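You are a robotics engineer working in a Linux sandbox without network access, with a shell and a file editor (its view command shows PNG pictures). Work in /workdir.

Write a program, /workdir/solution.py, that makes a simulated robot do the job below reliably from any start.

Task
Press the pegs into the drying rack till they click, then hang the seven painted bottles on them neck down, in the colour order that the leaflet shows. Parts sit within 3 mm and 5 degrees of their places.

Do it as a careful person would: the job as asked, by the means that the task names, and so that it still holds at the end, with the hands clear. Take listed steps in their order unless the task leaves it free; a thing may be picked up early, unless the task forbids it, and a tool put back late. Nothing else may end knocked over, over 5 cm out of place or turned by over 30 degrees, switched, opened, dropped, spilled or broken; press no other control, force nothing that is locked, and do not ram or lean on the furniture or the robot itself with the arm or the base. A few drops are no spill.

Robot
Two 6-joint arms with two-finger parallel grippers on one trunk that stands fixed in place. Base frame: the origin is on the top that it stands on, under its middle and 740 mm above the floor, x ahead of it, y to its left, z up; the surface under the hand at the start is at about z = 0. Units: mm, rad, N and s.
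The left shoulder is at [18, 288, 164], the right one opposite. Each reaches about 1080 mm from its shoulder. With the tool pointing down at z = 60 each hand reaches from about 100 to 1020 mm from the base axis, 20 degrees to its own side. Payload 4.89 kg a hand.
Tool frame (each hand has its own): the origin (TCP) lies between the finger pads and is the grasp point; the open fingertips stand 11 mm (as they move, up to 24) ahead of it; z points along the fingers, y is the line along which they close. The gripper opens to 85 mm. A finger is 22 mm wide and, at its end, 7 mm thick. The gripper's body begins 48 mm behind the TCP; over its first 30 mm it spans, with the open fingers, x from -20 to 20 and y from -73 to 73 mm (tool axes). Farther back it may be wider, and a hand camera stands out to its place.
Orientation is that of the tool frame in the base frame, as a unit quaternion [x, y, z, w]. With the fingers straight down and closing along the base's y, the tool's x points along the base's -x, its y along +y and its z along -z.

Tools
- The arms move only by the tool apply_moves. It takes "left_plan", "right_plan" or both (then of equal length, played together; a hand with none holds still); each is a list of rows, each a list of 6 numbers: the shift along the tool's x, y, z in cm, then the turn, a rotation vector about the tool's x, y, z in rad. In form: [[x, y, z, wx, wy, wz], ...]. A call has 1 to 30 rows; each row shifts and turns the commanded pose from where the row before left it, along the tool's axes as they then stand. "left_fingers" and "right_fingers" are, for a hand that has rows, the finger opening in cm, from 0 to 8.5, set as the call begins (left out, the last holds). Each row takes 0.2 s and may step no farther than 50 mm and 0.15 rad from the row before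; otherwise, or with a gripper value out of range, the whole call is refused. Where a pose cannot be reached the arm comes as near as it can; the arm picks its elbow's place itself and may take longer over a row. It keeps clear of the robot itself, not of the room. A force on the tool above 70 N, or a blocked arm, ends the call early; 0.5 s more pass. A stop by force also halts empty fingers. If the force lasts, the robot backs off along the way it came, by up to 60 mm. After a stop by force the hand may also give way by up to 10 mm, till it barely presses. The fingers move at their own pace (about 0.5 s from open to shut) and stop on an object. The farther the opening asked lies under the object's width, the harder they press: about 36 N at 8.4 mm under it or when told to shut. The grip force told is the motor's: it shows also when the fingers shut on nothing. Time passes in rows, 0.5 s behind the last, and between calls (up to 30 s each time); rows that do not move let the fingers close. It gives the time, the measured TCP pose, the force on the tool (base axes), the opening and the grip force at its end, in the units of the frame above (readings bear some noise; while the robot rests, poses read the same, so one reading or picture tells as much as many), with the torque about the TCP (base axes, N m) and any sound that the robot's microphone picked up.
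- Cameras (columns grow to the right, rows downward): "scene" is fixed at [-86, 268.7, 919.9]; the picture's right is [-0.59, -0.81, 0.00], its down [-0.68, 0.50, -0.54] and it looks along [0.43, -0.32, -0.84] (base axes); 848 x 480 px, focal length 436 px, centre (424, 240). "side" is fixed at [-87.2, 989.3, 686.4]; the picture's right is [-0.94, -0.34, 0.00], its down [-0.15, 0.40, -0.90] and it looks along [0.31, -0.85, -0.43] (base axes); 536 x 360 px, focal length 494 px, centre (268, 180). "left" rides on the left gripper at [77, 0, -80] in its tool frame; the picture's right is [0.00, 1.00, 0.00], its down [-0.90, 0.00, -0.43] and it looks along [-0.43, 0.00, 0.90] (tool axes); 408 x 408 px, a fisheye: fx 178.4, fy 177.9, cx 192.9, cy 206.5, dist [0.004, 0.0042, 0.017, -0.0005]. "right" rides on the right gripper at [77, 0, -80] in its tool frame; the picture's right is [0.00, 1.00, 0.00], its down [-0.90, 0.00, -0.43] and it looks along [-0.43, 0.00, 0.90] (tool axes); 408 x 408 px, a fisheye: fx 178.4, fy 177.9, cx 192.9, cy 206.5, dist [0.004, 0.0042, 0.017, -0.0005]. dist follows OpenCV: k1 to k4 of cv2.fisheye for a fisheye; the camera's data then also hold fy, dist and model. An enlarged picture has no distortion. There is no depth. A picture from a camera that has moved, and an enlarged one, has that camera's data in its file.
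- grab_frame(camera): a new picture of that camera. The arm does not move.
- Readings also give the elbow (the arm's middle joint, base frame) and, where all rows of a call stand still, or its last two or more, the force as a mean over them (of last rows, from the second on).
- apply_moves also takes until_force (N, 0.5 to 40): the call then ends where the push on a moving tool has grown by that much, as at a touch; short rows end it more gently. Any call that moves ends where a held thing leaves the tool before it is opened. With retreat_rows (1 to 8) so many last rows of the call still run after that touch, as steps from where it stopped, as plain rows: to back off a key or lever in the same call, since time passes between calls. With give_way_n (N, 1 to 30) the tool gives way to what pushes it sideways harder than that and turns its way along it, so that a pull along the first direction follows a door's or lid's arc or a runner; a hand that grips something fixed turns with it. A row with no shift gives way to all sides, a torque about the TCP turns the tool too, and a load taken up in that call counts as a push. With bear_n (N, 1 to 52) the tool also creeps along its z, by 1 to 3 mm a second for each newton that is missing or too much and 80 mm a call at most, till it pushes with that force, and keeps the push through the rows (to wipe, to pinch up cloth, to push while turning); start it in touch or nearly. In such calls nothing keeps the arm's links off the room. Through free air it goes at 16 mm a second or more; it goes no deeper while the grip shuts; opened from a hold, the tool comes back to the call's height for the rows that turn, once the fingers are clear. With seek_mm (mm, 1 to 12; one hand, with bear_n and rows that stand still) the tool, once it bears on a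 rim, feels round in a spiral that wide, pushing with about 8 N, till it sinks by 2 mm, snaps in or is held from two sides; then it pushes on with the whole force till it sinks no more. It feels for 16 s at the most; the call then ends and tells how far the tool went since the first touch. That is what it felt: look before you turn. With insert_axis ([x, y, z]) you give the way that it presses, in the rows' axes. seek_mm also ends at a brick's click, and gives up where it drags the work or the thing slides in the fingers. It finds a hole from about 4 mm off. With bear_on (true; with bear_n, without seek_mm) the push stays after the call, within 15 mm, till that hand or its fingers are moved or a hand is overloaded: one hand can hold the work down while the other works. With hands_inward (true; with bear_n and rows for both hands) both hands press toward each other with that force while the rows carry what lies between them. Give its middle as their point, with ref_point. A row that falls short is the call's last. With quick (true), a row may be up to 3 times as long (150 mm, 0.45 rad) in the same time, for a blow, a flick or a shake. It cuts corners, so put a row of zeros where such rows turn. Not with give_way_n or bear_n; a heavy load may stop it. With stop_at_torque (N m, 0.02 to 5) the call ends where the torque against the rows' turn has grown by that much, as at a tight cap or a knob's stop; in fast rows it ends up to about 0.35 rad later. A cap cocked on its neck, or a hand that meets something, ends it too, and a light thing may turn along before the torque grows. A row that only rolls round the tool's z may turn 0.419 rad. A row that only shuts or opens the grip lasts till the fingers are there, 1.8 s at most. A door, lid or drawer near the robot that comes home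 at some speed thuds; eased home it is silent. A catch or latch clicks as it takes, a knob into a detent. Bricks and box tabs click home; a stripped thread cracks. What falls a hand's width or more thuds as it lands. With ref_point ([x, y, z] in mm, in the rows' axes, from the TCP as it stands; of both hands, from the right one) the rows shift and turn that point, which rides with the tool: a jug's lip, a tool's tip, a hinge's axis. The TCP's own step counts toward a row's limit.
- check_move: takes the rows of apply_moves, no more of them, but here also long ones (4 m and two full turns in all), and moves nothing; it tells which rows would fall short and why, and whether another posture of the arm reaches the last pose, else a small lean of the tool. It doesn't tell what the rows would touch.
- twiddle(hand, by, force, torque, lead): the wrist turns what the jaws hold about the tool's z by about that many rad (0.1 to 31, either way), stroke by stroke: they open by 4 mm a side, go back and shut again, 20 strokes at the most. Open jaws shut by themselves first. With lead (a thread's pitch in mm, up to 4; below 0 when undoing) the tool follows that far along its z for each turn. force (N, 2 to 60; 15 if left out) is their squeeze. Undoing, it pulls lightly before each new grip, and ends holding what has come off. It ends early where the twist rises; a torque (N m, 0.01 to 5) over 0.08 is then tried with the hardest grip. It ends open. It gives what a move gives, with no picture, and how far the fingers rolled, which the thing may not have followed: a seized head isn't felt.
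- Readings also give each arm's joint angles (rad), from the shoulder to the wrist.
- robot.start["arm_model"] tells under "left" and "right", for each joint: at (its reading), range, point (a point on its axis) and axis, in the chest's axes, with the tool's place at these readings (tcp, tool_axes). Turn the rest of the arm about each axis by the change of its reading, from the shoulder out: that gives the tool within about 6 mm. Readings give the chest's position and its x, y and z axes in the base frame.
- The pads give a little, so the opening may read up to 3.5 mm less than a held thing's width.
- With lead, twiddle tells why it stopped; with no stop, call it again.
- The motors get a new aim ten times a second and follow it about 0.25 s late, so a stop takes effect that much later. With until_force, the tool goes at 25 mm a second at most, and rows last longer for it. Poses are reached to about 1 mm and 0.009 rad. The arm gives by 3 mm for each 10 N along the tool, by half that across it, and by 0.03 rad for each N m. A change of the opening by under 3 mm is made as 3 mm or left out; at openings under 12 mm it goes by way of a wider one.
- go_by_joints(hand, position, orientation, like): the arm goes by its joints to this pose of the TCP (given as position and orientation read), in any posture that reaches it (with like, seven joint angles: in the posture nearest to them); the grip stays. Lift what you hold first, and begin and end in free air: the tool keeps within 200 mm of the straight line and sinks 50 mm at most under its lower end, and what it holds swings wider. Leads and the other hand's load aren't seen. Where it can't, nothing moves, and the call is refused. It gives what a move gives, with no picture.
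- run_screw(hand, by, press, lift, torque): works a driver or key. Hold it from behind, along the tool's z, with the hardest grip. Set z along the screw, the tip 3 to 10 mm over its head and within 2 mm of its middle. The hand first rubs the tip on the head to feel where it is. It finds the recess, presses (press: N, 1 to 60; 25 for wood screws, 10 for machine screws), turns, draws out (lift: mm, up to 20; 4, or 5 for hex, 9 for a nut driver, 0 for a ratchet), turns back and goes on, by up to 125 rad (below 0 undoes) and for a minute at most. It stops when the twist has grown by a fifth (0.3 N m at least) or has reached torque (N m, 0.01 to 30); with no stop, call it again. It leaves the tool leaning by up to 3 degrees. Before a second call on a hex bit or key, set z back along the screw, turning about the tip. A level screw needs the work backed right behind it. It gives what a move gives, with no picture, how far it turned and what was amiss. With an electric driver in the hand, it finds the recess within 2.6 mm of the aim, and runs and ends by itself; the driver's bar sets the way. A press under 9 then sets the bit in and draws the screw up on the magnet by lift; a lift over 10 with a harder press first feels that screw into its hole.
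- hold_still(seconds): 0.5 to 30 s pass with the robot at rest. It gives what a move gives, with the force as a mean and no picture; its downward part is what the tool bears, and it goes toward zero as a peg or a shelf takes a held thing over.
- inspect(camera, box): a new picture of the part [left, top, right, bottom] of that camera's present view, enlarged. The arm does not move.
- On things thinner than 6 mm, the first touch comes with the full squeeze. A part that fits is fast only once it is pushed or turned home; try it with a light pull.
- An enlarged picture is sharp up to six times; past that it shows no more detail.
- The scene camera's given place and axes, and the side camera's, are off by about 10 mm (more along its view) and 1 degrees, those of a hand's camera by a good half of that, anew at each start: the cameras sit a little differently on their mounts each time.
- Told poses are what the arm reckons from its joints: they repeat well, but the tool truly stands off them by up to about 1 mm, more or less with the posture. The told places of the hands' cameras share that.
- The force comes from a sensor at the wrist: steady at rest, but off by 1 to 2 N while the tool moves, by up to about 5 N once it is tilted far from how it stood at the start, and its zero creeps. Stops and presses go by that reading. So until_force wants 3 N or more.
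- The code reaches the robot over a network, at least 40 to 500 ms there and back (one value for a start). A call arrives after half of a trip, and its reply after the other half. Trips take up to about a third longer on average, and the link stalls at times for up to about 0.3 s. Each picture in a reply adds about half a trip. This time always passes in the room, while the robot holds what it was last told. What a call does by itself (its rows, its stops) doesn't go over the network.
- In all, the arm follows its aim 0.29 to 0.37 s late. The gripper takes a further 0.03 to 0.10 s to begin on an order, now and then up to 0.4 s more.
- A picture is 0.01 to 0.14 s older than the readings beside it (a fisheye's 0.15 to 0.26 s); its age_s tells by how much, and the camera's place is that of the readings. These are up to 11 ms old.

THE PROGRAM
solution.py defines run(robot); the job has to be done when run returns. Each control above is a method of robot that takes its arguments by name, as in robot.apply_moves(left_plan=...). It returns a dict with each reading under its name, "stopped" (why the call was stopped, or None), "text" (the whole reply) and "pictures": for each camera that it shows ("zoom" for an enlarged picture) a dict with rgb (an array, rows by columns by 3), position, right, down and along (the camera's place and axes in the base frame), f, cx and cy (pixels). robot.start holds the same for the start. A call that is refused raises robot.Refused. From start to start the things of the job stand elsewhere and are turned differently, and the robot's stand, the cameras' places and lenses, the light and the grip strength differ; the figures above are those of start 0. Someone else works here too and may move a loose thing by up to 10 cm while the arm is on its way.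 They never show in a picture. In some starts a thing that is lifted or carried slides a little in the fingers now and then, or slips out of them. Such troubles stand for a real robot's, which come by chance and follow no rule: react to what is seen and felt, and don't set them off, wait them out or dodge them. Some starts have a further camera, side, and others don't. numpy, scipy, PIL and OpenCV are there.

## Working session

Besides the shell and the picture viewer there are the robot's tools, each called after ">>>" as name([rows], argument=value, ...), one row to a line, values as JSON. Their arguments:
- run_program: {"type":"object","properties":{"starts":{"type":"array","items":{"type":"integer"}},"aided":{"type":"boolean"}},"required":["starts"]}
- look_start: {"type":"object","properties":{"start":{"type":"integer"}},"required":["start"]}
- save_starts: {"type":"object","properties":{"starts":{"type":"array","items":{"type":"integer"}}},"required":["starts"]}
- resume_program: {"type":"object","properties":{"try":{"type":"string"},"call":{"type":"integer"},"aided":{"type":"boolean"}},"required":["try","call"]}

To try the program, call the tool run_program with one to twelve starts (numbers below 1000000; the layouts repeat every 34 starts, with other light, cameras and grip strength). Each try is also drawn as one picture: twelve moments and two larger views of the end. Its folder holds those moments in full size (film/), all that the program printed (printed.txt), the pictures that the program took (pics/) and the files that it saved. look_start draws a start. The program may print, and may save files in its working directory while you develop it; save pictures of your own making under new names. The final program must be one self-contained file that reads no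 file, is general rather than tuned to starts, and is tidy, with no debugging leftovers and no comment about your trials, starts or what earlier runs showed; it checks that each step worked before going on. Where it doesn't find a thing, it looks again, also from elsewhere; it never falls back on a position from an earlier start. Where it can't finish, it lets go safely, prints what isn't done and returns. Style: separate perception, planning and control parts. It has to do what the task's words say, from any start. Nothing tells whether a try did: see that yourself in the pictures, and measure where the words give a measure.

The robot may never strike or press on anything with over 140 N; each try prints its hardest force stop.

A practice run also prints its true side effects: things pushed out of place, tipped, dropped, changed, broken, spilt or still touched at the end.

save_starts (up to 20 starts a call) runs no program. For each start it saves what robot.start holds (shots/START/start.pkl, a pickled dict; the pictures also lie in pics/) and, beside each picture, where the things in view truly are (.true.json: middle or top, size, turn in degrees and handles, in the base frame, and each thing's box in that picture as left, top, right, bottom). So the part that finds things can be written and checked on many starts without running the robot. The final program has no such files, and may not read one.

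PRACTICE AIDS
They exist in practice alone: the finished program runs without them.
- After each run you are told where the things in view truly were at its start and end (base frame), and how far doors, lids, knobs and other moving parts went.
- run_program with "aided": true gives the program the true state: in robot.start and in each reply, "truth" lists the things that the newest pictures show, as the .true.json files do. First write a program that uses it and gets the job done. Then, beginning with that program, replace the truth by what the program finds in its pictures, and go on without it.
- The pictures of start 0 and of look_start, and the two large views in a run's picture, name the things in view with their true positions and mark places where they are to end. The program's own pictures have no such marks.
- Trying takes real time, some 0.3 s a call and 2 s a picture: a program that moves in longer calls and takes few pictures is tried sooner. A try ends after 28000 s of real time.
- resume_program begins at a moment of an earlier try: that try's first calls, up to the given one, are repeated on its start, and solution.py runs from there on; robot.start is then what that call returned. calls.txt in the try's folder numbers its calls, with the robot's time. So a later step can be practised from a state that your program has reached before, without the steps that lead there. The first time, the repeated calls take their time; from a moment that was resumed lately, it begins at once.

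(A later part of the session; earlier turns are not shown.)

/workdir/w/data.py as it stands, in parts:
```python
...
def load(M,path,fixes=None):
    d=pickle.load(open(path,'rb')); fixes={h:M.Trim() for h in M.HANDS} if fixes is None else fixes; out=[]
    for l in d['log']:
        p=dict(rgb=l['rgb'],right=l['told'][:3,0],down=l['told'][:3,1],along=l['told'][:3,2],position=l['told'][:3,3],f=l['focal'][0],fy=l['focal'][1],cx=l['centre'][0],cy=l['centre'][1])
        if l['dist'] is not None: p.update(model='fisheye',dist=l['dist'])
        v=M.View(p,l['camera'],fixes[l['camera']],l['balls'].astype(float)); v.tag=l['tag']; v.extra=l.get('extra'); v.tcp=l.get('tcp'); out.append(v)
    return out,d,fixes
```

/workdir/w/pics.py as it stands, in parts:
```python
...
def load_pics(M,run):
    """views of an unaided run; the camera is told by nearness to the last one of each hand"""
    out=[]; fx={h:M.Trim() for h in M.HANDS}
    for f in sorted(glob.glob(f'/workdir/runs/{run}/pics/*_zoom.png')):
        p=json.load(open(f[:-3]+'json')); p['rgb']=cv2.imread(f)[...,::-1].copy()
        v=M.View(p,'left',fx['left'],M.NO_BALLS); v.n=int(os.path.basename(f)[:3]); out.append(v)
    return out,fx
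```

>>> run_program(starts=[2074,2075,2076,2077,2078,2079,2082,2083,2084,2085,2086,2088], aided=false)

```text
start 2074: the program ran to its end; ended at 993 s after 484 calls; force stops 0; side effects: none; picture: runs/027_start2074/film.png
truly, at the start (base frame, mm): mini bottle middle [267.0, -40.0, 59.0], turned 2.0 degrees; mini bottle middle [228.0, -249.0, 59.0], turned -19.0 degrees; mini bottle middle [179.0, 8.0, 59.0], turned -117.0 degrees; mini bottle middle [225.0, -116.0, 59.0], turned 178.0 degrees; cordial bottle middle [484.0, -380.0, 24.0], turned -180.0 degrees; cordial bottle middle [351.0, 5.0, 74.0], turned 22.0 degrees; cordial bottle middle [354.0, -167.0, 74.0], turned -78.0 degrees; short peg middle [410.0, 1.0, 80.0], turned -90.0 degrees; short peg middle [410.0, -83.0, 80.0], turned -90.0 degrees; short peg middle [410.0, -125.0, 80.0], turned -90.0 degrees; short peg middle [410.0, -251.0, 80.0], turned -90.0 degrees; long peg middle [410.0, -41.0, 95.0], turned -90.0 degrees; long peg middle [410.0, -167.0, 95.0], turned -90.0 degrees; long peg middle [410.0, -209.0, 95.0], turned -90.0 degrees; drying rack leaflet middle [568.0, 133.0, 133.0], turned -89.0 degrees; bottle board middle [300.0, -125.0, 22.0], turned -90.0 degrees
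truly, at the end (base frame, mm): mini bottle middle [195.0, 320.0, 98.0], turned -136.0 degrees; mini bottle middle [194.0, 249.0, 98.0], turned -103.0 degrees; mini bottle middle [194.0, 180.0, 98.0], turned -34.0 degrees; mini bottle middle [194.0, 109.0, 98.0], turned -28.0 degrees; cordial bottle middle [265.0, 145.0, 113.0], turned -169.0 degrees; cordial bottle middle [267.0, 215.0, 113.0], turned -156.0 degrees; cordial bottle middle [267.0, 284.0, 113.0], turned -86.0 degrees; short peg middle [194.0, 180.0, 75.0], turned -61.0 degrees; short peg middle [194.0, 110.0, 75.0], turned -60.0 degrees; short peg middle [194.0, 320.0, 75.0], turned -43.0 degrees; short peg middle [194.0, 250.0, 75.0], turned -30.0 degrees; long peg middle [266.0, 285.0, 90.0], turned -61.0 degrees; long peg middle [266.0, 215.0, 90.0], turned -45.0 degrees; long peg middle [266.0, 145.0, 90.0], turned -44.0 degrees; drying rack leaflet middle [553.0, 128.0, 133.0], turned -92.0 degrees; drying rack middle [230.0, 215.0, 14.0], turned -90.0 degrees
All pegs are pressed home and all bottles hang.

start 2075: the program ran to its end; ended at 967 s after 481 calls; force stops 0; side effects: none; picture: runs/027_start2075/film.png
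truly, at the start (base frame, mm): mini bottle middle [235.0, -170.0, 59.0], turned 1.0 degrees; mini bottle middle [310.0, -140.0, 59.0], turned 130.0 degrees; mini bottle middle [149.0, 96.0, 20.0], turned 91.0 degrees; mini bottle middle [234.0, -75.0, 59.0], turned 65.0 degrees; cordial bottle middle [527.0, -118.0, 65.0], turned 14.0 degrees; cordial bottle middle [299.0, 81.0, 74.0], turned 177.0 degrees; cordial bottle middle [475.0, -255.0, 65.0], turned -100.0 degrees; short peg middle [460.0, 101.0, 80.0], turned -90.0 degrees; short peg middle [460.0, 17.0, 80.0], turned -90.0 degrees; short peg middle [460.0, -25.0, 80.0], turned -90.0 degrees; short peg middle [460.0, -151.0, 80.0], turned -90.0 degrees; long peg middle [460.0, 59.0, 95.0], turned -90.0 degrees; long peg middle [460.0, -67.0, 95.0], turned -90.0 degrees; long peg middle [460.0, -109.0, 95.0], turned -90.0 degrees; drying rack leaflet middle [607.0, 157.0, 133.0], turned -90.0 degrees; bottle board middle [350.0, -25.0, 22.0], turned -90.0 degrees
truly, at the end (base frame, mm): mini bottle middle [244.0, 420.0, 98.0], turned 0.0 degrees; mini bottle middle [244.0, 350.0, 98.0], turned 125.0 degrees; mini bottle middle [244.0, 280.0, 98.0], turned -110.0 degrees; mini bottle middle [244.0, 210.0, 98.0], turned 116.0 degrees; cordial bottle middle [317.0, 385.0, 113.0], turned -165.0 degrees; cordial bottle middle [316.0, 314.0, 113.0], turned 64.0 degrees; cordial bottle middle [317.0, 245.0, 113.0], turned -80.0 degrees; short peg middle [244.0, 210.0, 75.0], turned -91.0 degrees; short peg middle [244.0, 420.0, 75.0], turned 165.0 degrees; short peg middle [244.0, 350.0, 75.0], turned 180.0 degrees; short peg middle [244.0, 280.0, 75.0], turned -45.0 degrees; long peg middle [316.0,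 315.0, 90.0], turned -59.0 degrees; long peg middle [316.0, 385.0, 90.0], turned -31.0 degrees; long peg middle [316.0, 245.0, 90.0], turned -60.0 degrees; drying rack middle [280.0, 315.0, 14.0], turned -90.0 degrees; fingertip dauber middle [432.0, 475.0, 50.0], turned -90.0 degrees
All pegs are pressed home and all bottles hang.

start 2076: the program ran to its end; ended at 1055 s after 480 calls; force stops 0; side effects: none; picture: runs/027_start2076/film.png
truly, at the start (base frame, mm): mini bottle middle [142.0, -41.0, 19.0], turned -91.0 degrees; mini bottle middle [135.0, -103.0, 20.0], turned 92.0 degrees; mini bottle middle [212.0, 90.0, 59.0], turned 87.0 degrees; mini bottle middle [262.0, -73.0, 59.0], turned 177.0 degrees; cordial bottle middle [400.0, -56.0, 74.0], turned 92.0 degrees; cordial bottle middle [362.0, 104.0, 74.0], turned -29.0 degrees; cordial bottle middle [391.0, -258.0, 65.0], turned -23.0 degrees; short peg middle [460.0, 101.0, 80.0], turned -90.0 degrees; short peg middle [460.0, 17.0, 80.0], turned -90.0 degrees; short peg middle [460.0, -25.0, 80.0], turned -90.0 degrees; short peg middle [460.0, -151.0, 80.0], turned -90.0 degrees; long peg middle [460.0, 59.0, 95.0], turned -90.0 degrees; long peg middle [460.0, -67.0, 95.0], turned -90.0 degrees; long peg middle [460.0, -109.0, 95.0], turned -90.0 degrees; drying rack leaflet middle [629.0, 236.0, 133.0], turned -89.0 degrees; bottle board middle [350.0, -25.0, 22.0], turned -90.0 degrees
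truly, at the end (base frame, mm): mini bottle middle [244.0, 420.0, 98.0], turned -15.0 degrees; mini bottle middle [244.0, 350.0, 98.0], turned 166.0 degrees; mini bottle middle [243.0, 280.0, 98.0], turned -177.0 degrees; mini bottle middle [244.0, 211.0, 98.0], turned 3.0 degrees; cordial bottle middle [315.0, 385.0, 113.0], turned 118.0 degrees; cordial bottle middle [317.0, 314.0, 113.0], turned -106.0 degrees; cordial bottle middle [316.0, 246.0, 113.0], turned -128.0 degrees; short peg middle [244.0, 210.0, 75.0], turned -76.0 degrees; short peg middle [244.0, 420.0, 75.0], turned -136.0 degrees; short peg middle [244.0, 350.0, 75.0], turned -60.0 degrees; short peg middle [244.0, 280.0, 75.0], turned -45.0 degrees; long peg middle [316.0, 385.0, 90.0], turned -46.0 degrees; long peg middle [316.0, 315.0, 90.0], turned -46.0 degrees; long peg middle [316.0, 245.0, 90.0], turned -60.0 degrees; drying rack middle [280.0, 315.0, 14.0], turned -90.0 degrees; fingertip dauber middle [432.0, 475.0, 50.0], turned -90.0 degrees
All pegs are pressed home and all bottles hang.

start 2077: the program ran to its end; ended at 1054 s after 523 calls; force stops 0; side effects: none; picture: runs/027_start2077/film.png
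truly, at the start (base frame, mm): mini bottle middle [212.0, 156.0, 59.0], turned -122.0 degrees; mini bottle middle [234.0, -75.0, 59.0], turned -159.0 degrees; mini bottle middle [214.0, 91.0, 59.0], turned 173.0 degrees; mini bottle middle [382.0, 224.0, 59.0], turned 85.0 degrees; cordial bottle middle [328.0, 74.0, 74.0], turned -179.0 degrees; cordial bottle middle [283.0, 189.0, 74.0], turned -85.0 degrees; cordial bottle middle [350.0, -136.0, 65.0], turned 115.0 degrees; short peg middle [460.0, 201.0, 80.0], turned -90.0 degrees; short peg middle [460.0, 117.0, 80.0], turned -90.0 degrees; short peg middle [460.0, 75.0, 80.0], turned -90.0 degrees; short peg middle [460.0, -51.0, 80.0], turned -90.0 degrees; long peg middle [460.0, 159.0, 95.0], turned -90.0 degrees; long peg middle [460.0, 33.0, 95.0], turned -90.0 degrees; long peg middle [460.0, -9.0, 95.0], turned -90.0 degrees; fingertip dauber middle [432.0, 575.0, 50.0], turned -90.0 degrees; drying rack leaflet middle [612.0, 344.0, 133.0], turned -89.0 degrees
truly, at the end (base frame, mm): mini bottle middle [243.0, 309.0, 98.0], turned -89.0 degrees; mini bottle middle [242.0, 449.0, 98.0], turned 109.0 degrees; mini bottle middle [245.0, 380.0, 98.0], turned -166.0 degrees; mini bottle middle [242.0, 520.0, 98.0], turned -26.0 degrees; cordial bottle middle [317.0, 484.0, 113.0], turned -153.0 degrees; cordial bottle middle [316.0, 415.0, 113.0], turned -20.0 degrees; cordial bottle middle [317.0, 345.0, 113.0], turned 79.0 degrees; short peg middle [244.0, 520.0, 75.0], turned -162.0 degrees; short peg middle [244.0, 450.0, 75.0], turned -164.0 degrees; short peg middle [244.0, 380.0, 75.0], turned 44.0 degrees; short peg middle [244.0, 309.0, 75.0], turned -59.0 degrees; long peg middle [316.0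, 485.0, 90.0], turned -29.0 degrees; long peg middle [316.0, 415.0, 90.0], turned -33.0 degrees; long peg middle [316.0, 345.0, 90.0], turned -46.0 degrees; fingertip dauber middle [432.0, 575.0, 50.0], turned -90.0 degrees; drying rack middle [280.0, 415.0, 14.0], turned -90.0 degrees
Setback: the pink mini bottle is not seen in its place.
All pegs are pressed home and all bottles hang.

start 2078: the program ran to its end; ended at 969 s after 494 calls; force stops 0; side effects: none; picture: runs/027_start2078/film.png
truly, at the start (base frame, mm): mini bottle middle [250.0, -466.0, 59.0], turned -90.0 degrees; mini bottle middle [254.0, -403.0, 59.0], turned 141.0 degrees; mini bottle middle [298.0, -276.0, 59.0], turned 162.0 degrees; mini bottle middle [138.0, -310.0, 20.0], turned -87.0 degrees; cordial bottle middle [325.0, -530.0, 74.0], turned 175.0 degrees; cordial bottle middle [371.0, -298.0, 74.0], turned -180.0 degrees; cordial bottle middle [373.0, -677.0, 65.0], turned 121.0 degrees; short peg middle [460.0, -299.0, 80.0], turned -90.0 degrees; short peg middle [460.0, -383.0, 80.0], turned -90.0 degrees; short peg middle [460.0, -425.0, 80.0], turned -90.0 degrees; short peg middle [460.0, -551.0, 80.0], turned -90.0 degrees; long peg middle [460.0, -341.0, 95.0], turned -90.0 degrees; long peg middle [460.0, -467.0, 95.0], turned -90.0 degrees; long peg middle [460.0, -509.0, 95.0], turned -90.0 degrees; drying rack leaflet middle [614.0, -169.0, 133.0], turned -92.0 degrees; fingertip dauber middle [432.0, 75.0, 50.0], turned -90.0 degrees
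truly, at the end (base frame, mm): mini bottle middle [243.0, 19.0, 98.0], turned -15.0 degrees; mini bottle middle [243.0, -51.0, 98.0], turned -170.0 degrees; mini bottle middle [245.0, -120.0, 98.0], turned -27.0 degrees; mini bottle middle [244.0, -190.0, 98.0], turned 3.0 degrees; cordial bottle middle [316.0, -154.0, 113.0], turned -100.0 degrees; cordial bottle middle [316.0, -84.0, 113.0], turned -30.0 degrees; cordial bottle middle [316.0, -15.0, 113.0], turned -46.0 degrees; short peg middle [244.0, 20.0, 75.0], turned -29.0 degrees; short peg middle [244.0, -50.0, 75.0], turned -28.0 degrees; short peg middle [244.0, -120.0, 75.0], turned -30.0 degrees; short peg middle [244.0, -190.0, 75.0], turned -21.0 degrees; long peg middle [316.0, -15.0, 90.0], turned -44.0 degrees; long peg middle [316.0, -85.0, 90.0], turned -33.0 degrees; long peg middle [316.0, -155.0, 90.0], turned -30.0 degrees; drying rack middle [280.0, -85.0, 14.0], turned -90.0 degrees; fingertip dauber middle [432.0, 75.0, 50.0], turned -90.0 degrees
All pegs are pressed home and all bottles hang.

start 2079: the program ran to its end; ended at 1026 s after 504 calls; force stops 0; side effects: none; picture: runs/027_start2079/film.png
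truly, at the start (base frame, mm): mini bottle middle [254.0, -593.0, 59.0], turned 46.0 degrees; mini bottle middle [392.0, -459.0, 59.0], turned -167.0 degrees; mini bottle middle [227.0, -402.0, 59.0], turned -123.0 degrees; mini bottle middle [277.0, -480.0, 59.0], turned -26.0 degrees; cordial bottle middle [350.0, -660.0, 74.0], turned 139.0 degrees; cordial bottle middle [332.0, -387.0, 74.0], turned 67.0 degrees; cordial bottle middle [396.0, -570.0, 74.0], turned -13.0 degrees; short peg middle [460.0, -399.0, 80.0], turned -90.0 degrees; short peg middle [460.0, -483.0, 80.0], turned -90.0 degrees; short peg middle [460.0, -525.0, 80.0], turned -90.0 degrees; short peg middle [460.0, -651.0, 80.0], turned -90.0 degrees; long peg middle [460.0, -441.0, 95.0], turned -90.0 degrees; long peg middle [460.0, -567.0, 95.0], turned -90.0 degrees; long peg middle [460.0, -609.0, 95.0], turned -90.0 degrees; bottle board middle [350.0, -525.0, 22.0], turned -90.0 degrees; fingertip dauber middle [432.0, -25.0, 50.0], turned -90.0 degrees
truly, at the end (base frame, mm): mini bottle middle [244.0, -291.0, 98.0], turned 14.0 degrees; mini bottle middle [243.0, -151.0, 98.0], turned -73.0 degrees; mini bottle middle [245.0, -221.0, 98.0], turned -101.0 degrees; mini bottle middle [245.0, -80.0, 98.0], turned -33.0 degrees; cordial bottle middle [316.0, -255.0, 113.0], turned -78.0 degrees; cordial bottle middle [316.0, -184.0, 113.0], turned 52.0 degrees; cordial bottle middle [317.0, -116.0, 113.0], turned 104.0 degrees; short peg middle [244.0, -80.0, 75.0], turned -31.0 degrees; short peg middle [244.0, -150.0, 75.0], turned -32.0 degrees; short peg middle [244.0, -220.0, 75.0], turned -45.0 degrees; short peg middle [244.0, -290.0, 75.0], turned -45.0 degrees; long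 peg middle [316.0, -115.0, 90.0], turned -46.0 degrees; long peg middle [316.0, -185.0, 90.0], turned -33.0 degrees; long peg middle [316.0, -255.0, 90.0], turned -48.0 degrees; drying rack middle [280.0, -185.0, 14.0], turned -90.0 degrees; fingertip dauber middle [432.0, -25.0, 50.0], turned -90.0 degrees
All pegs are pressed home and all bottles hang.

start 2082: the program ran to its end; ended at 891 s after 487 calls; force stops 0; side effects: none; picture: runs/027_start2082/film.png
truly, at the start (base frame, mm): mini bottle middle [211.0, -281.0, 59.0], turned -172.0 degrees; mini bottle middle [300.0, -259.0, 59.0], turned -115.0 degrees; mini bottle middle [145.0, -17.0, 19.0], turned 88.0 degrees; mini bottle middle [136.0, -72.0, 20.0], turned -91.0 degrees; cordial bottle middle [381.0, -354.0, 65.0], turned -47.0 degrees; cordial bottle middle [327.0, -30.0, 74.0], turned 58.0 degrees; cordial bottle middle [406.0, -173.0, 74.0], turned 95.0 degrees; short peg middle [460.0, 1.0, 80.0], turned -90.0 degrees; short peg middle [460.0, -83.0, 80.0], turned -90.0 degrees; short peg middle [460.0, -125.0, 80.0], turned -90.0 degrees; short peg middle [460.0, -251.0, 80.0], turned -90.0 degrees; long peg middle [460.0, -41.0, 95.0], turned -90.0 degrees; long peg middle [460.0, -167.0, 95.0], turned -90.0 degrees; long peg middle [460.0, -209.0, 95.0], turned -90.0 degrees; drying rack leaflet middle [624.0, 128.0, 133.0], turned -93.0 degrees; bottle board middle [350.0, -125.0, 22.0], turned -90.0 degrees
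truly, at the end (base frame, mm): mini bottle middle [245.0, 110.0, 98.0], turned -69.0 degrees; mini bottle middle [242.0, 251.0, 98.0], turned -64.0 degrees; mini bottle middle [245.0, 178.0, 98.0], turned 165.0 degrees; mini bottle middle [243.0, 320.0, 98.0], turned -76.0 degrees; cordial bottle middle [316.0, 145.0, 113.0], turned -158.0 degrees; cordial bottle middle [317.0, 215.0, 113.0], turned 122.0 degrees; cordial bottle middle [316.0, 284.0, 113.0], turned 86.0 degrees; short peg middle [244.0, 250.0, 75.0], turned -61.0 degrees; short peg middle [244.0, 180.0, 75.0], turned -58.0 degrees; short peg middle [244.0, 110.0, 75.0], turned -59.0 degrees; short peg middle [244.0, 320.0, 75.0], turned -30.0 degrees; long peg middle [316.0, 285.0, 90.0], turned -51.0 degrees; long peg middle [316.0, 215.0, 90.0], turned -44.0 degrees; long peg middle [316.0, 145.0, 90.0], turned -46.0 degrees; drying rack middle [280.0, 215.0, 14.0], turned -90.0 degrees; bottle board middle [350.0, -125.0, 22.0], turned -90.0 degrees
All pegs are pressed home and all bottles hang.

start 2083: the program ran to its end; ended at 1008 s after 630 calls; force stops 0; side effects: none; picture: runs/027_start2083/film.png
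truly, at the start (base frame, mm): mini bottle middle [250.0, -66.0, 59.0], turned -90.0 degrees; mini bottle middle [277.0, -165.0, 59.0], turned 101.0 degrees; mini bottle middle [211.0, 90.0, 59.0], turned -40.0 degrees; mini bottle middle [259.0, -1.0, 59.0], turned -147.0 degrees; cordial bottle middle [373.0, -258.0, 65.0], turned 171.0 degrees; cordial bottle middle [352.0, 36.0, 74.0], turned -132.0 degrees; cordial bottle middle [533.0, -224.0, 65.0], turned 62.0 degrees; short peg middle [460.0, 101.0, 80.0], turned -90.0 degrees; short peg middle [460.0, 17.0, 80.0], turned -90.0 degrees; short peg middle [460.0, -25.0, 80.0], turned -90.0 degrees; short peg middle [460.0, -151.0, 80.0], turned -90.0 degrees; long peg middle [460.0, 59.0, 95.0], turned -90.0 degrees; long peg middle [460.0, -67.0, 95.0], turned -90.0 degrees; long peg middle [460.0, -109.0, 95.0], turned -90.0 degrees; drying rack leaflet middle [611.0, 246.0, 133.0], turned -91.0 degrees; bottle board middle [350.0, -25.0, 22.0], turned -90.0 degrees
truly, at the end (base frame, mm): mini bottle middle [243.0, 420.0, 98.0], turned 75.0 degrees; mini bottle middle [244.0, 350.0, 98.0], turned 168.0 degrees; mini bottle middle [245.0, 279.0, 98.0], turned -36.0 degrees; mini bottle middle [245.0, 208.0, 98.0], turned -30.0 degrees; cordial bottle middle [316.0, 245.0, 113.0], turned 39.0 degrees; cordial bottle middle [316.0, 314.0, 113.0], turned -17.0 degrees; cordial bottle middle [316.0, 385.0, 113.0], turned 133.0 degrees; short peg middle [244.0, 210.0, 75.0], turned -86.0 degrees; short peg middle [244.0, 420.0, 75.0], turned 165.0 degrees; short peg middle [244.0, 350.0, 75.0], turned -165.0 degrees; short peg middle [244.0, 280.0, 75.0], turned -42.0 degrees; long peg middle [316.0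, 385.0, 90.0], turned -44.0 degrees; long peg middle [316.0, 315.0, 90.0], turned -34.0 degrees; long peg middle [316.0, 245.0, 90.0], turned -50.0 degrees; drying rack middle [280.0, 315.0, 14.0], turned -90.0 degrees; drying rack leaflet middle [611.0, 246.0, 133.0], turned -91.0 degrees
Setback: no part that is wanted next is in reach.
All pegs are pressed home and all bottles hang.

start 2084: the program ran to its end; ended at 1012 s after 482 calls; force stops 0; side effects: none; picture: runs/027_start2084/film.png
truly, at the start (base frame, mm): mini bottle middle [271.0, -122.0, 59.0], turned 5.0 degrees; mini bottle middle [263.0, -347.0, 20.0], turned 177.0 degrees; mini bottle middle [223.0, 23.0, 59.0], turned 61.0 degrees; mini bottle middle [222.0, -48.0, 59.0], turned 64.0 degrees; cordial bottle middle [535.0, -238.0, 65.0], turned -160.0 degrees; cordial bottle middle [330.0, 3.0, 74.0], turned -15.0 degrees; cordial bottle middle [372.0, -356.0, 65.0], turned -121.0 degrees; short peg middle [460.0, 1.0, 80.0], turned -90.0 degrees; short peg middle [460.0, -83.0, 80.0], turned -90.0 degrees; short peg middle [460.0, -125.0, 80.0], turned -90.0 degrees; short peg middle [460.0, -251.0, 80.0], turned -90.0 degrees; long peg middle [460.0, -41.0, 95.0], turned -90.0 degrees; long peg middle [460.0, -167.0, 95.0], turned -90.0 degrees; long peg middle [460.0, -209.0, 95.0], turned -90.0 degrees; drying rack leaflet middle [626.0, 150.0, 133.0], turned -92.0 degrees; fingertip dauber middle [431.0, 375.0, 50.0], turned -90.0 degrees
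truly, at the end (base frame, mm): mini bottle middle [243.0, 320.0, 98.0], turned -126.0 degrees; mini bottle middle [244.0, 250.0, 98.0], turned 18.0 degrees; mini bottle middle [243.0, 180.0, 98.0], turned -166.0 degrees; mini bottle middle [243.0, 109.0, 98.0], turned 161.0 degrees; cordial bottle middle [316.0, 285.0, 113.0], turned 11.0 degrees; cordial bottle middle [316.0, 215.0, 113.0], turned -151.0 degrees; cordial bottle middle [316.0, 146.0, 113.0], turned -89.0 degrees; short peg middle [244.0, 250.0, 75.0], turned -60.0 degrees; short peg middle [244.0, 180.0, 75.0], turned -60.0 degrees; short peg middle [244.0, 110.0, 75.0], turned -59.0 degrees; short peg middle [244.0, 320.0, 75.0], turned -29.0 degrees; long peg middle [316.0, 285.0, 90.0], turned -61.0 degrees; long peg middle [316.0, 215.0, 90.0], turned -44.0 degrees; long peg middle [316.0, 145.0, 90.0], turned -45.0 degrees; drying rack middle [280.0, 215.0, 14.0], turned -90.0 degrees; bottle board middle [352.0, -124.0, 22.0], turned -90.0 degrees
All pegs are pressed home and all bottles hang.

start 2085: the program ran to its end; ended at 897 s after 477 calls; force stops 1, the hardest at 70 N; side effects: none; picture: runs/027_start2085/film.png
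truly, at the start (base frame, mm): mini bottle middle [290.0, -191.0, 59.0], turned 82.0 degrees; mini bottle middle [288.0, -260.0, 59.0], turned 178.0 degrees; mini bottle middle [212.0, -1.0, 59.0], turned 116.0 degrees; mini bottle middle [331.0, -33.0, 59.0], turned 176.0 degrees; cordial bottle middle [420.0, -376.0, 65.0], turned -116.0 degrees; cordial bottle middle [216.0, -160.0, 74.0], turned -78.0 degrees; cordial bottle middle [527.0, -320.0, 65.0], turned -74.0 degrees; short peg middle [460.0, 1.0, 80.0], turned -90.0 degrees; short peg middle [460.0, -83.0, 80.0], turned -90.0 degrees; short peg middle [460.0, -125.0, 80.0], turned -90.0 degrees; short peg middle [460.0, -251.0, 80.0], turned -90.0 degrees; long peg middle [460.0, -41.0, 95.0], turned -90.0 degrees; long peg middle [460.0, -167.0, 95.0], turned -90.0 degrees; long peg middle [460.0, -209.0, 95.0], turned -90.0 degrees; drying rack leaflet middle [615.0, 161.0, 133.0], turned -92.0 degrees; fingertip dauber middle [432.0, 375.0, 50.0], turned -90.0 degrees
truly, at the end (base frame, mm): mini bottle middle [243.0, 322.0, 98.0], turned 142.0 degrees; mini bottle middle [244.0, 252.0, 98.0], turned 31.0 degrees; mini bottle middle [243.0, 181.0, 98.0], turned 125.0 degrees; mini bottle middle [245.0, 111.0, 98.0], turned 65.0 degrees; cordial bottle middle [315.0, 146.0, 113.0], turned -93.0 degrees; cordial bottle middle [317.0, 216.0, 113.0], turned -103.0 degrees; cordial bottle middle [316.0, 285.0, 113.0], turned -91.0 degrees; short peg middle [244.0, 250.0, 75.0], turned -60.0 degrees; short peg middle [244.0, 180.0, 75.0], turned -60.0 degrees; short peg middle [244.0, 110.0, 75.0], turned -59.0 degrees; short peg middle [244.0, 320.0, 75.0], turned -30.0 degrees; long peg middle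 [316.0, 285.0, 90.0], turned -60.0 degrees; long peg middle [316.0, 215.0, 90.0], turned -44.0 degrees; long peg middle [316.0, 145.0, 90.0], turned -45.0 degrees; drying rack middle [280.0, 215.0, 14.0], turned -90.0 degrees; fingertip dauber middle [432.0, 375.0, 50.0], turned -90.0 degrees
All pegs are pressed home and all bottles hang.

start 2086: the program ran to its end; ended at 957 s after 598 calls; force stops 0; side effects: none; picture: runs/027_start2086/film.png
truly, at the start (base frame, mm): mini bottle middle [240.0, -93.0, 59.0], turned 88.0 degrees; mini bottle middle [221.0, -182.0, 59.0], turned 38.0 degrees; mini bottle middle [219.0, 88.0, 59.0], turned 22.0 degrees; mini bottle middle [236.0, -8.0, 59.0], turned -176.0 degrees; cordial bottle middle [339.0, -163.0, 74.0], turned 92.0 degrees; cordial bottle middle [386.0, 105.0, 74.0], turned -14.0 degrees; cordial bottle middle [451.0, -288.0, 24.0], turned 175.0 degrees; short peg middle [460.0, 101.0, 80.0], turned -90.0 degrees; short peg middle [460.0, 17.0, 80.0], turned -90.0 degrees; short peg middle [460.0, -25.0, 80.0], turned -90.0 degrees; short peg middle [460.0, -151.0, 80.0], turned -90.0 degrees; long peg middle [460.0, 59.0, 95.0], turned -90.0 degrees; long peg middle [460.0, -67.0, 95.0], turned -90.0 degrees; long peg middle [460.0, -109.0, 95.0], turned -90.0 degrees; drying rack leaflet middle [626.0, 260.0, 133.0], turned -90.0 degrees; fingertip dauber middle [431.0, 475.0, 50.0], turned -90.0 degrees
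truly, at the end (base frame, mm): mini bottle middle [245.0, 210.0, 98.0], turned 91.0 degrees; mini bottle middle [243.0, 350.0, 98.0], turned 170.0 degrees; mini bottle middle [244.0, 280.0, 98.0], turned -112.0 degrees; mini bottle middle [245.0, 421.0, 98.0], turned -174.0 degrees; cordial bottle middle [317.0, 385.0, 113.0], turned 116.0 degrees; cordial bottle middle [316.0, 315.0, 113.0], turned -121.0 degrees; cordial bottle middle [317.0, 243.0, 113.0], turned 150.0 degrees; short peg middle [244.0, 210.0, 75.0], turned -90.0 degrees; short peg middle [244.0, 420.0, 75.0], turned -165.0 degrees; short peg middle [244.0, 350.0, 75.0], turned 180.0 degrees; short peg middle [244.0, 280.0, 75.0], turned -74.0 degrees; long peg middle [316.0, 315.0, 90.0], turned -61.0 degrees; long peg middle [316.0, 385.0, 90.0], turned -31.0 degrees; long peg middle [316.0, 245.0, 90.0], turned -60.0 degrees; drying rack middle [280.0, 315.0, 14.0], turned -90.0 degrees
Setback: the black cordial bottle has left the right hand.
Setback: the pink mini bottle has left the right hand.
All pegs are pressed home and all bottles hang.

start 2088: the program ran to its end; ended at 2188 s after 1304 calls; force stops 0; side effects: none; picture: runs/027_start2088/film.png
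truly, at the start (base frame, mm): mini bottle middle [316.0, -636.0, 59.0], turned 125.0 degrees; mini bottle middle [226.0, -628.0, 59.0], turned 2.0 degrees; mini bottle middle [239.0, -407.0, 59.0], turned -135.0 degrees; mini bottle middle [389.0, -453.0, 59.0], turned -102.0 degrees; cordial bottle middle [360.0, -750.0, 65.0], turned 149.0 degrees; cordial bottle middle [314.0, -397.0, 74.0], turned -90.0 degrees; cordial bottle middle [391.0, -638.0, 74.0], turned -74.0 degrees; short peg middle [460.0, -399.0, 80.0], turned -90.0 degrees; short peg middle [460.0, -483.0, 80.0], turned -90.0 degrees; short peg middle [460.0, -525.0, 80.0], turned -90.0 degrees; short peg middle [460.0, -651.0, 80.0], turned -90.0 degrees; long peg middle [460.0, -441.0, 95.0], turned -90.0 degrees; long peg middle [460.0, -567.0, 95.0], turned -90.0 degrees; long peg middle [460.0, -609.0, 95.0], turned -90.0 degrees; fingertip dauber middle [432.0, -25.0, 50.0], turned -90.0 degrees; bottle board middle [350.0, -525.0, 22.0], turned -90.0 degrees
truly, at the end (base frame, mm): mini bottle middle [244.0, -80.0, 98.0], turned -52.0 degrees; mini bottle middle [244.0, -150.0, 98.0], turned 32.0 degrees; mini bottle middle [244.0, -220.0, 98.0], turned 46.0 degrees; mini bottle middle [244.0, -289.0, 98.0], turned -168.0 degrees; cordial bottle middle [317.0, -255.0, 113.0], turned -75.0 degrees; cordial bottle middle [317.0, -185.0, 113.0], turned 180.0 degrees; cordial bottle middle [317.0, -115.0, 113.0], turned 145.0 degrees; short peg middle [244.0, -289.0, 75.0], turned 37.0 degrees; short peg middle [244.0, -80.0, 75.0], turned -4.0 degrees; short peg middle [244.0, -150.0, 75.0], turned -30.0 degrees; short peg middle [244.0, -220.0, 75.0], turned -31.0 degrees; long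 peg middle [316.0, -185.0, 90.0], turned -46.0 degrees; long peg middle [316.0, -255.0, 90.0], turned -45.0 degrees; long peg middle [316.0, -115.0, 90.0], turned -17.0 degrees; fingertip dauber middle [431.0, -23.0, 50.0], turned -90.0 degrees; drying rack middle [280.0, -185.0, 14.0], turned -90.0 degrees
Setback: the short peg has left the right hand.
Setback: the right hand missed the short peg: stopped in row 4 (right hand): the force on the tool changed by as much as was asked; the commanded pose now lies on the row's line, as far along as the tool got.
Setback: the right hand missed the short peg: stopped in row 7 (right hand): the force on the tool changed by as much as was asked; the commanded pose now lies on the row's line, as far along as the tool got.
Setback: the right hand missed the short peg: the fingers shut to 0 mm.
Setback: the right hand missed the short peg: stopped in row 6 (right hand): the force on the tool changed by as much as was asked; the commanded pose now lies on the row's line, as far along as the tool got.
Setback: no part that is wanted next is in reach.
Setback: the blue mini bottle has left the right hand.
Setback: the white mini bottle has left the right hand.
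All pegs are pressed home and all bottles hang.
```

```bash
cd /workdir; cmp solution.py w/solution_027.py && echo same; ls runs/027_start2074 runs/027_start2074/film; ls runs/027_start2074/pics | tail -8; ls runs/027_start2074/pics | wc -l; cat runs/027_start2085/printed.txt | head; grep -vE "apply_moves$|inspect$|check_move$|grab_frame$" runs/027_start2085/calls.txt | head; cat w/stops.py | head -30
```

```text
same
runs/027_start2074:
calls.txt
film
film.png
pics
printed.txt
solution.py

runs/027_start2074/film:
00_0s.png
01_33s.png
02_71s.png
03_112s.png
04_161s.png
05_231s.png
06_326s.png
07_456s.png
08_629s.png
09_737s.png
10_866s.png
11_993s.png
519_zoom.json
519_zoom.png
529_zoom.json
529_zoom.png
534_zoom.json
534_zoom.png
537_zoom.json
537_zoom.png
224
All pegs are pressed home and all bottles hang.


_pl = Rig.play
def play(s, hand, poses, gap=None, **o):
    r = _pl(s, hand, poses, gap, **o)
    if r and 'as much as was asked' not in r:
        print(round(s.state['time']), 'STOP', o, s.pose(hand)[:3, 3], s.force(hand), s.state['text'][:500].replace('\n', ' '))
    return r
Rig.play = play
```

View /workdir/runs/027_start2074/film.png

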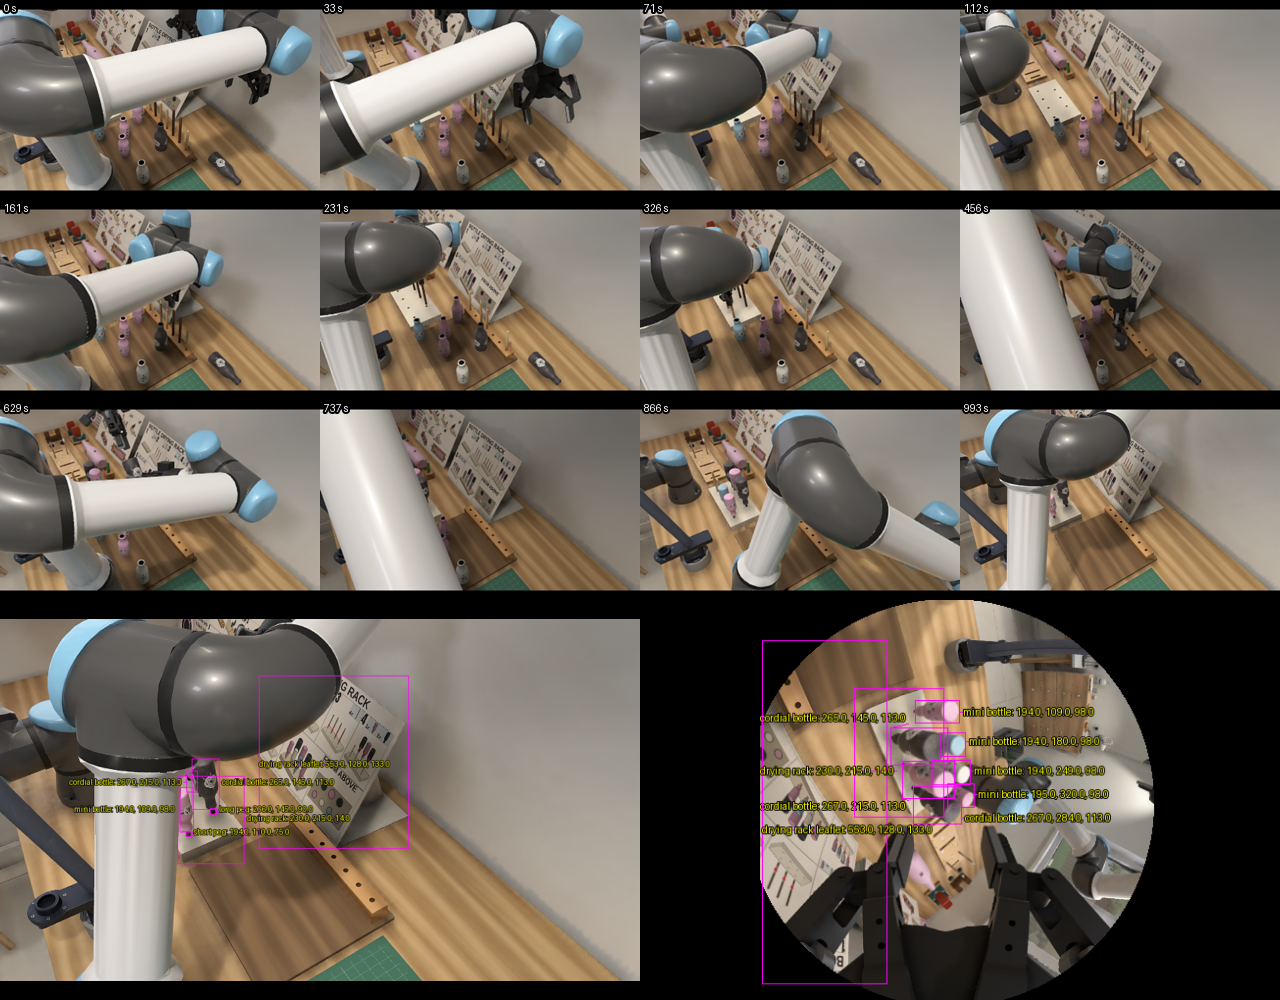

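```bash
cd /workdir; python - <<'E'
import cv2,glob,numpy as np,os
fs=sorted(glob.glob('runs/027_start2074/film/*.png')); ims=[cv2.imread(f) for f in fs]; print(ims[0].shape)
h,w=ims[0].shape[:2]
cr=[]
for f,im in zip(fs,ims):
    c=im[int(h*.05):int(h*.72),int(w*.28):int(w*.72)]; c=cv2.resize(c,(400,int(400*c.shape[0]/c.shape[1])),interpolation=cv2.INTER_CUBIC)
    cv2.putText(c,os.path.basename(f),(5,20),0,0.6,(0,255,0),2); cr.append(c)
cv2.imwrite('w/v_leaf.png',np.vstack([np.hstack(cr[i:i+4]) for i in (0,4,8)]))
rows=[]
for d in sorted(glob.glob('runs/027_start*')):
    p=sorted(glob.glob(d+'/pics/*_zoom.png'))[-3:]
    t=np.hstack([cv2.resize(cv2.imread(x),(230,230),interpolation=cv2.INTER_AREA) for x in p]); cv2.putText(t,d[-4:],(5,20),0,0.7,(0,255,0),2); rows.append(t)
cv2.imwrite('w/v_ends.png',np.vstack([np.hstack(rows[i:i+2]) for i in range(0,12,2)]))
E
```

```text
(400, 640, 3)
```

View /workdir/w/v_leaf.png

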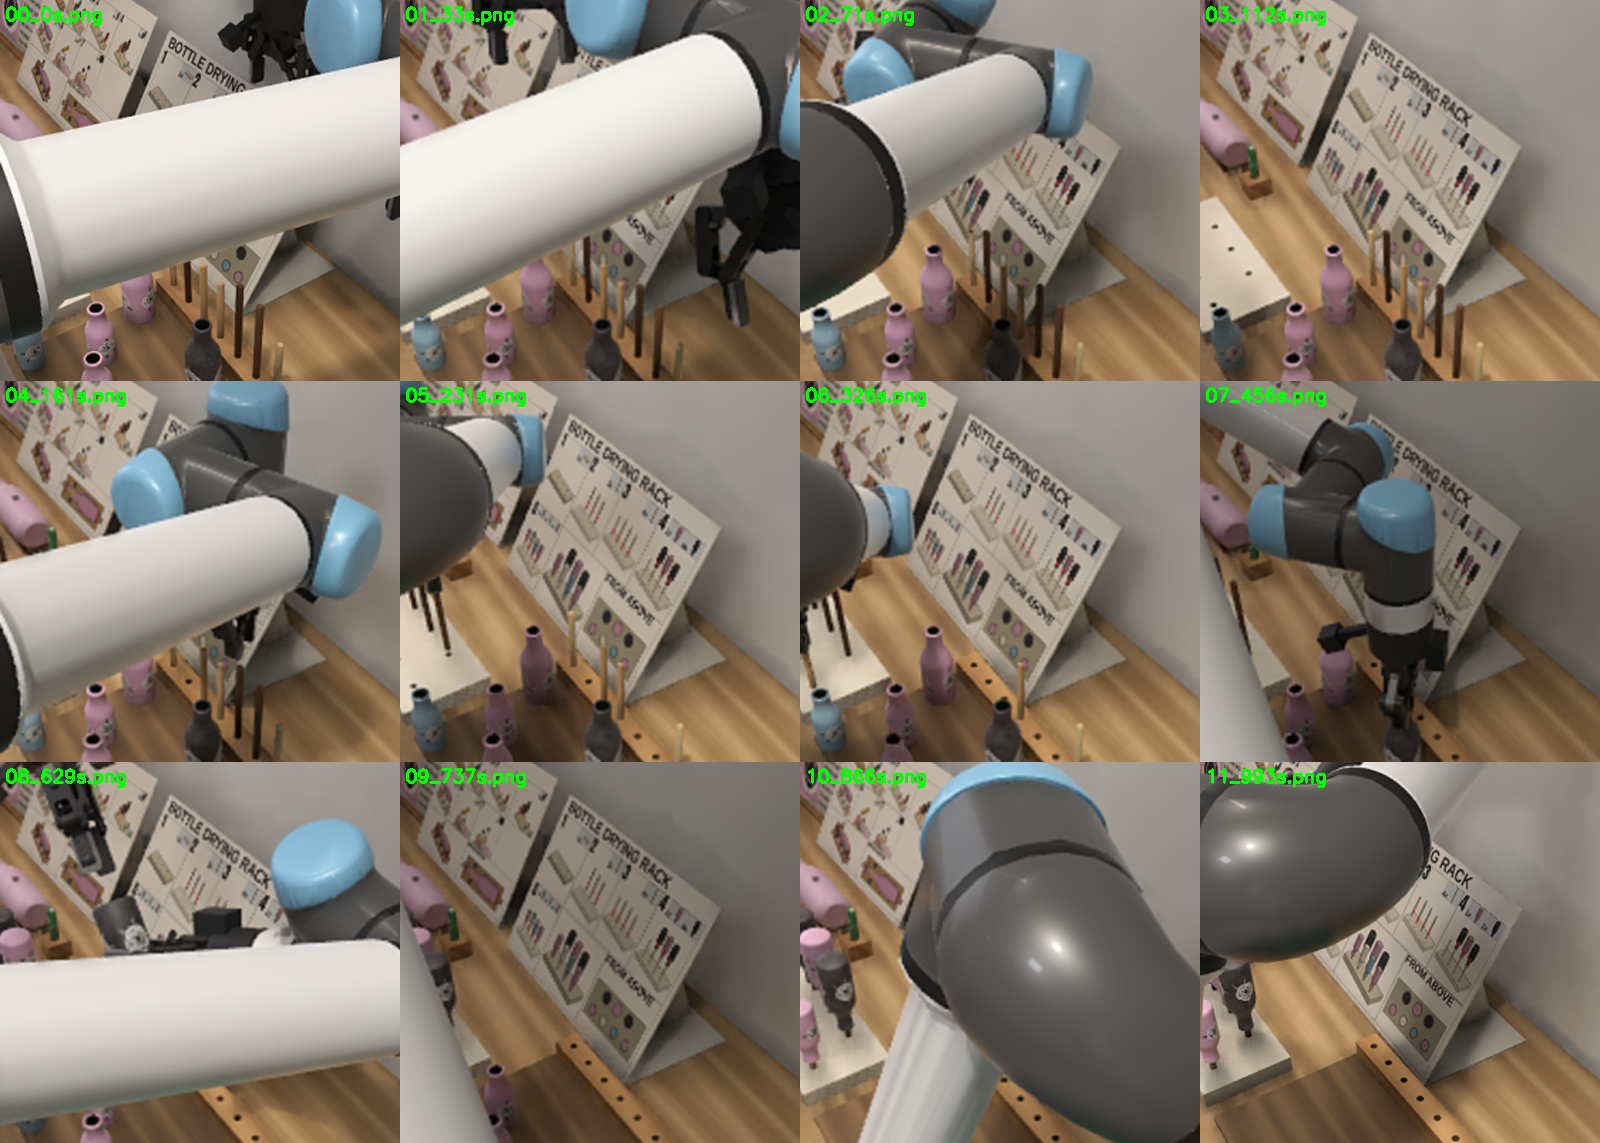

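View /workdir/w/v_ends.png

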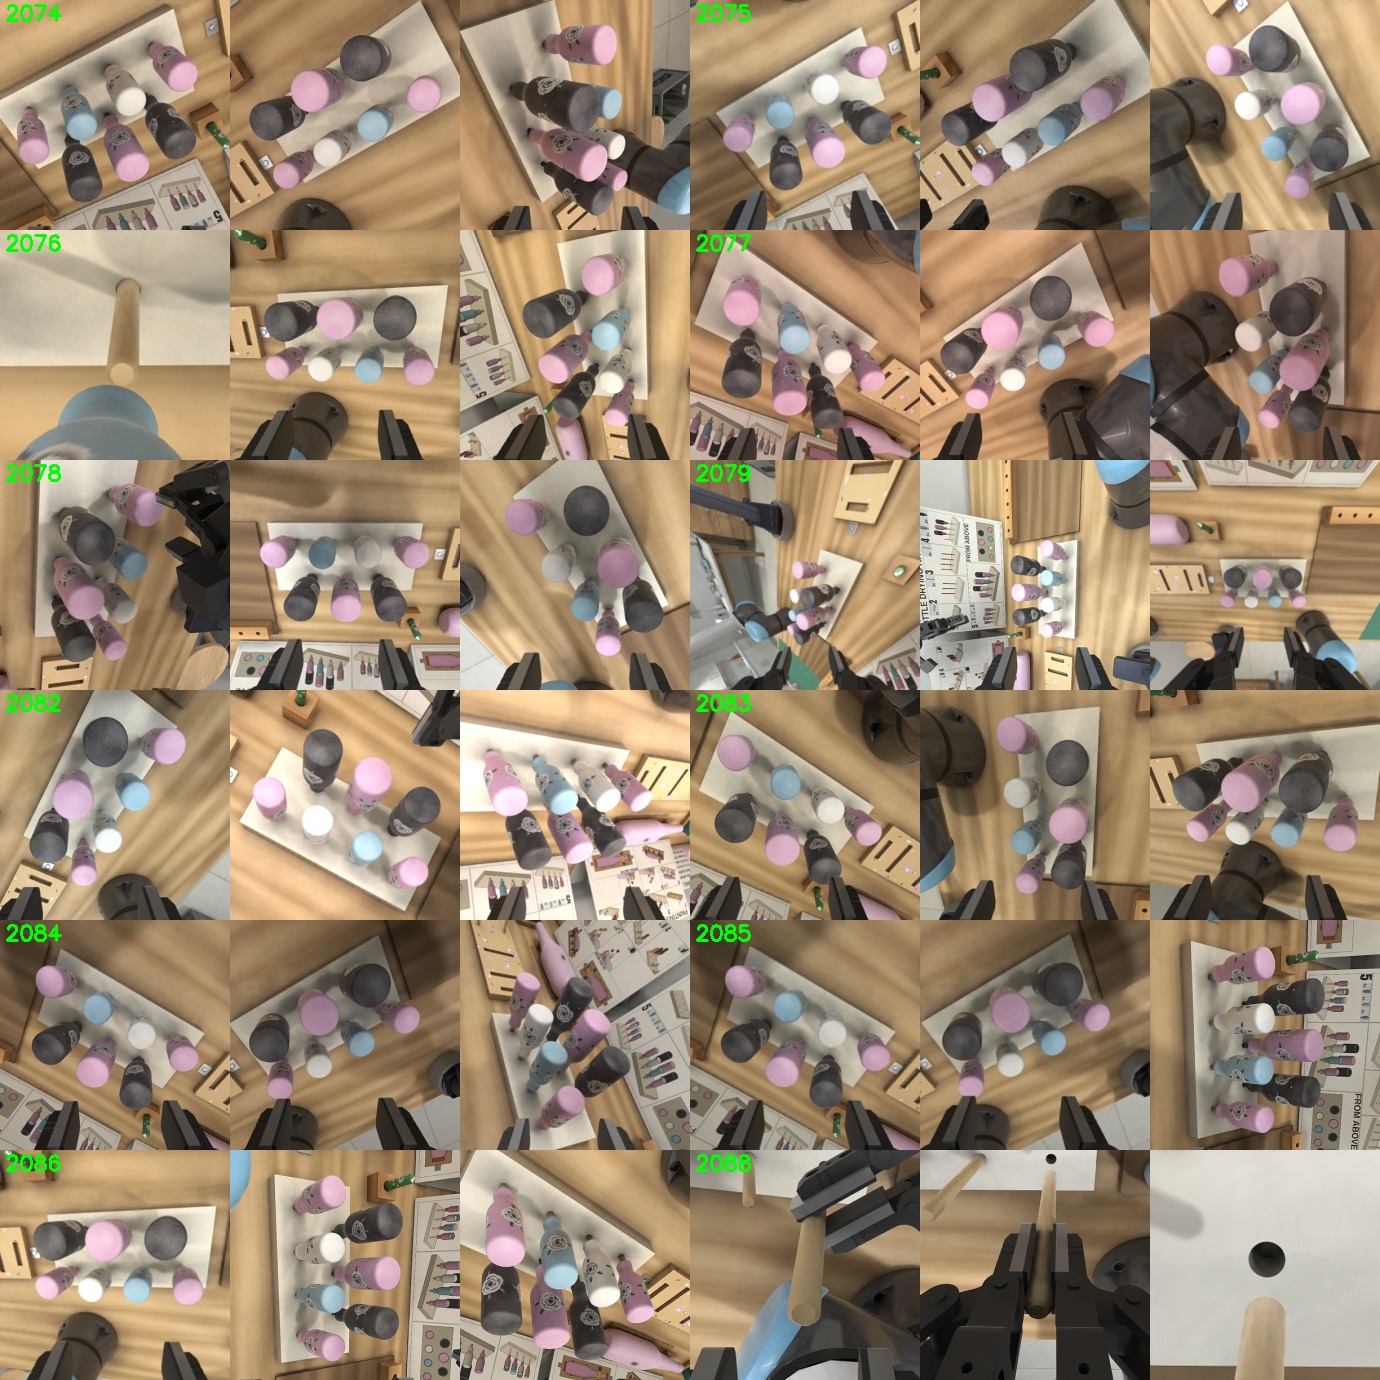

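```bash
cd /workdir; ls runs/027_start2074/pics | grep png | sort -n | head -14 | tr '\n' ' '; head -24 runs/027_start2074/calls.txt | tr '\n' ';'; python - <<'E'
import cv2,glob,numpy as np,os,json,pickle
p=sorted(glob.glob('runs/027_start2088/pics/*_zoom.png'),key=lambda f:int(os.path.basename(f).split('_')[0]))[-3:]; print(p)
cv2.imwrite('w/v_end2088.png',np.hstack([cv2.imread(x) for x in p]))
for d in sorted(glob.glob('runs/*_start*')):
    s=int(d.split('start')[1])
    if s%34==0 and os.path.exists(d+'/log.pkl'):
        try: L=pickle.load(open(d+'/log.pkl','rb'))['log']
        except Exception as e: continue
        print(d,[(round(l['time']),np.round(t['centre']).tolist()) for l in L[::12] for t in (l.get('truth') or []) if 'drying rack leaflet' in t['name']][:8])
E
```

```text
000_left.png 000_right.png 000_scene.png 000_side.png 003_zoom.png 004_zoom.png 005_zoom.png 006_zoom.png 010_zoom.png 011_zoom.png 012_zoom.png 013_zoom.png 017_zoom.png 018_zoom.png 1 0.2 s check_move;2 3.3 s apply_moves;3 3.6 s inspect;4 4.0 s inspect;5 4.4 s inspect;6 4.8 s inspect;7 5.2 s check_move;8 7.9 s apply_moves;9 8.2 s inspect;10 8.6 s inspect;11 9.0 s inspect;12 9.4 s inspect;13 9.8 s check_move;14 12.7 s apply_moves;15 13.0 s inspect;16 13.4 s inspect;17 13.8 s inspect;18 14.2 s inspect;19 14.7 s check_move;20 17.4 s apply_moves;21 17.6 s inspect;22 18.0 s inspect;23 18.4 s inspect;24 18.8 s inspect;['runs/027_start2088/pics/1363_zoom.png', 'runs/027_start2088/pics/1366_zoom.png', 'runs/027_start2088/pics/1371_zoom.png']
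runs/007_start0 []
runs/008_start0 []
runs/009_start0 []Traceback (most recent call last):
  File "<stdin>", line 9, in <module>
TypeError: string indices must be integers, not 'str'
```

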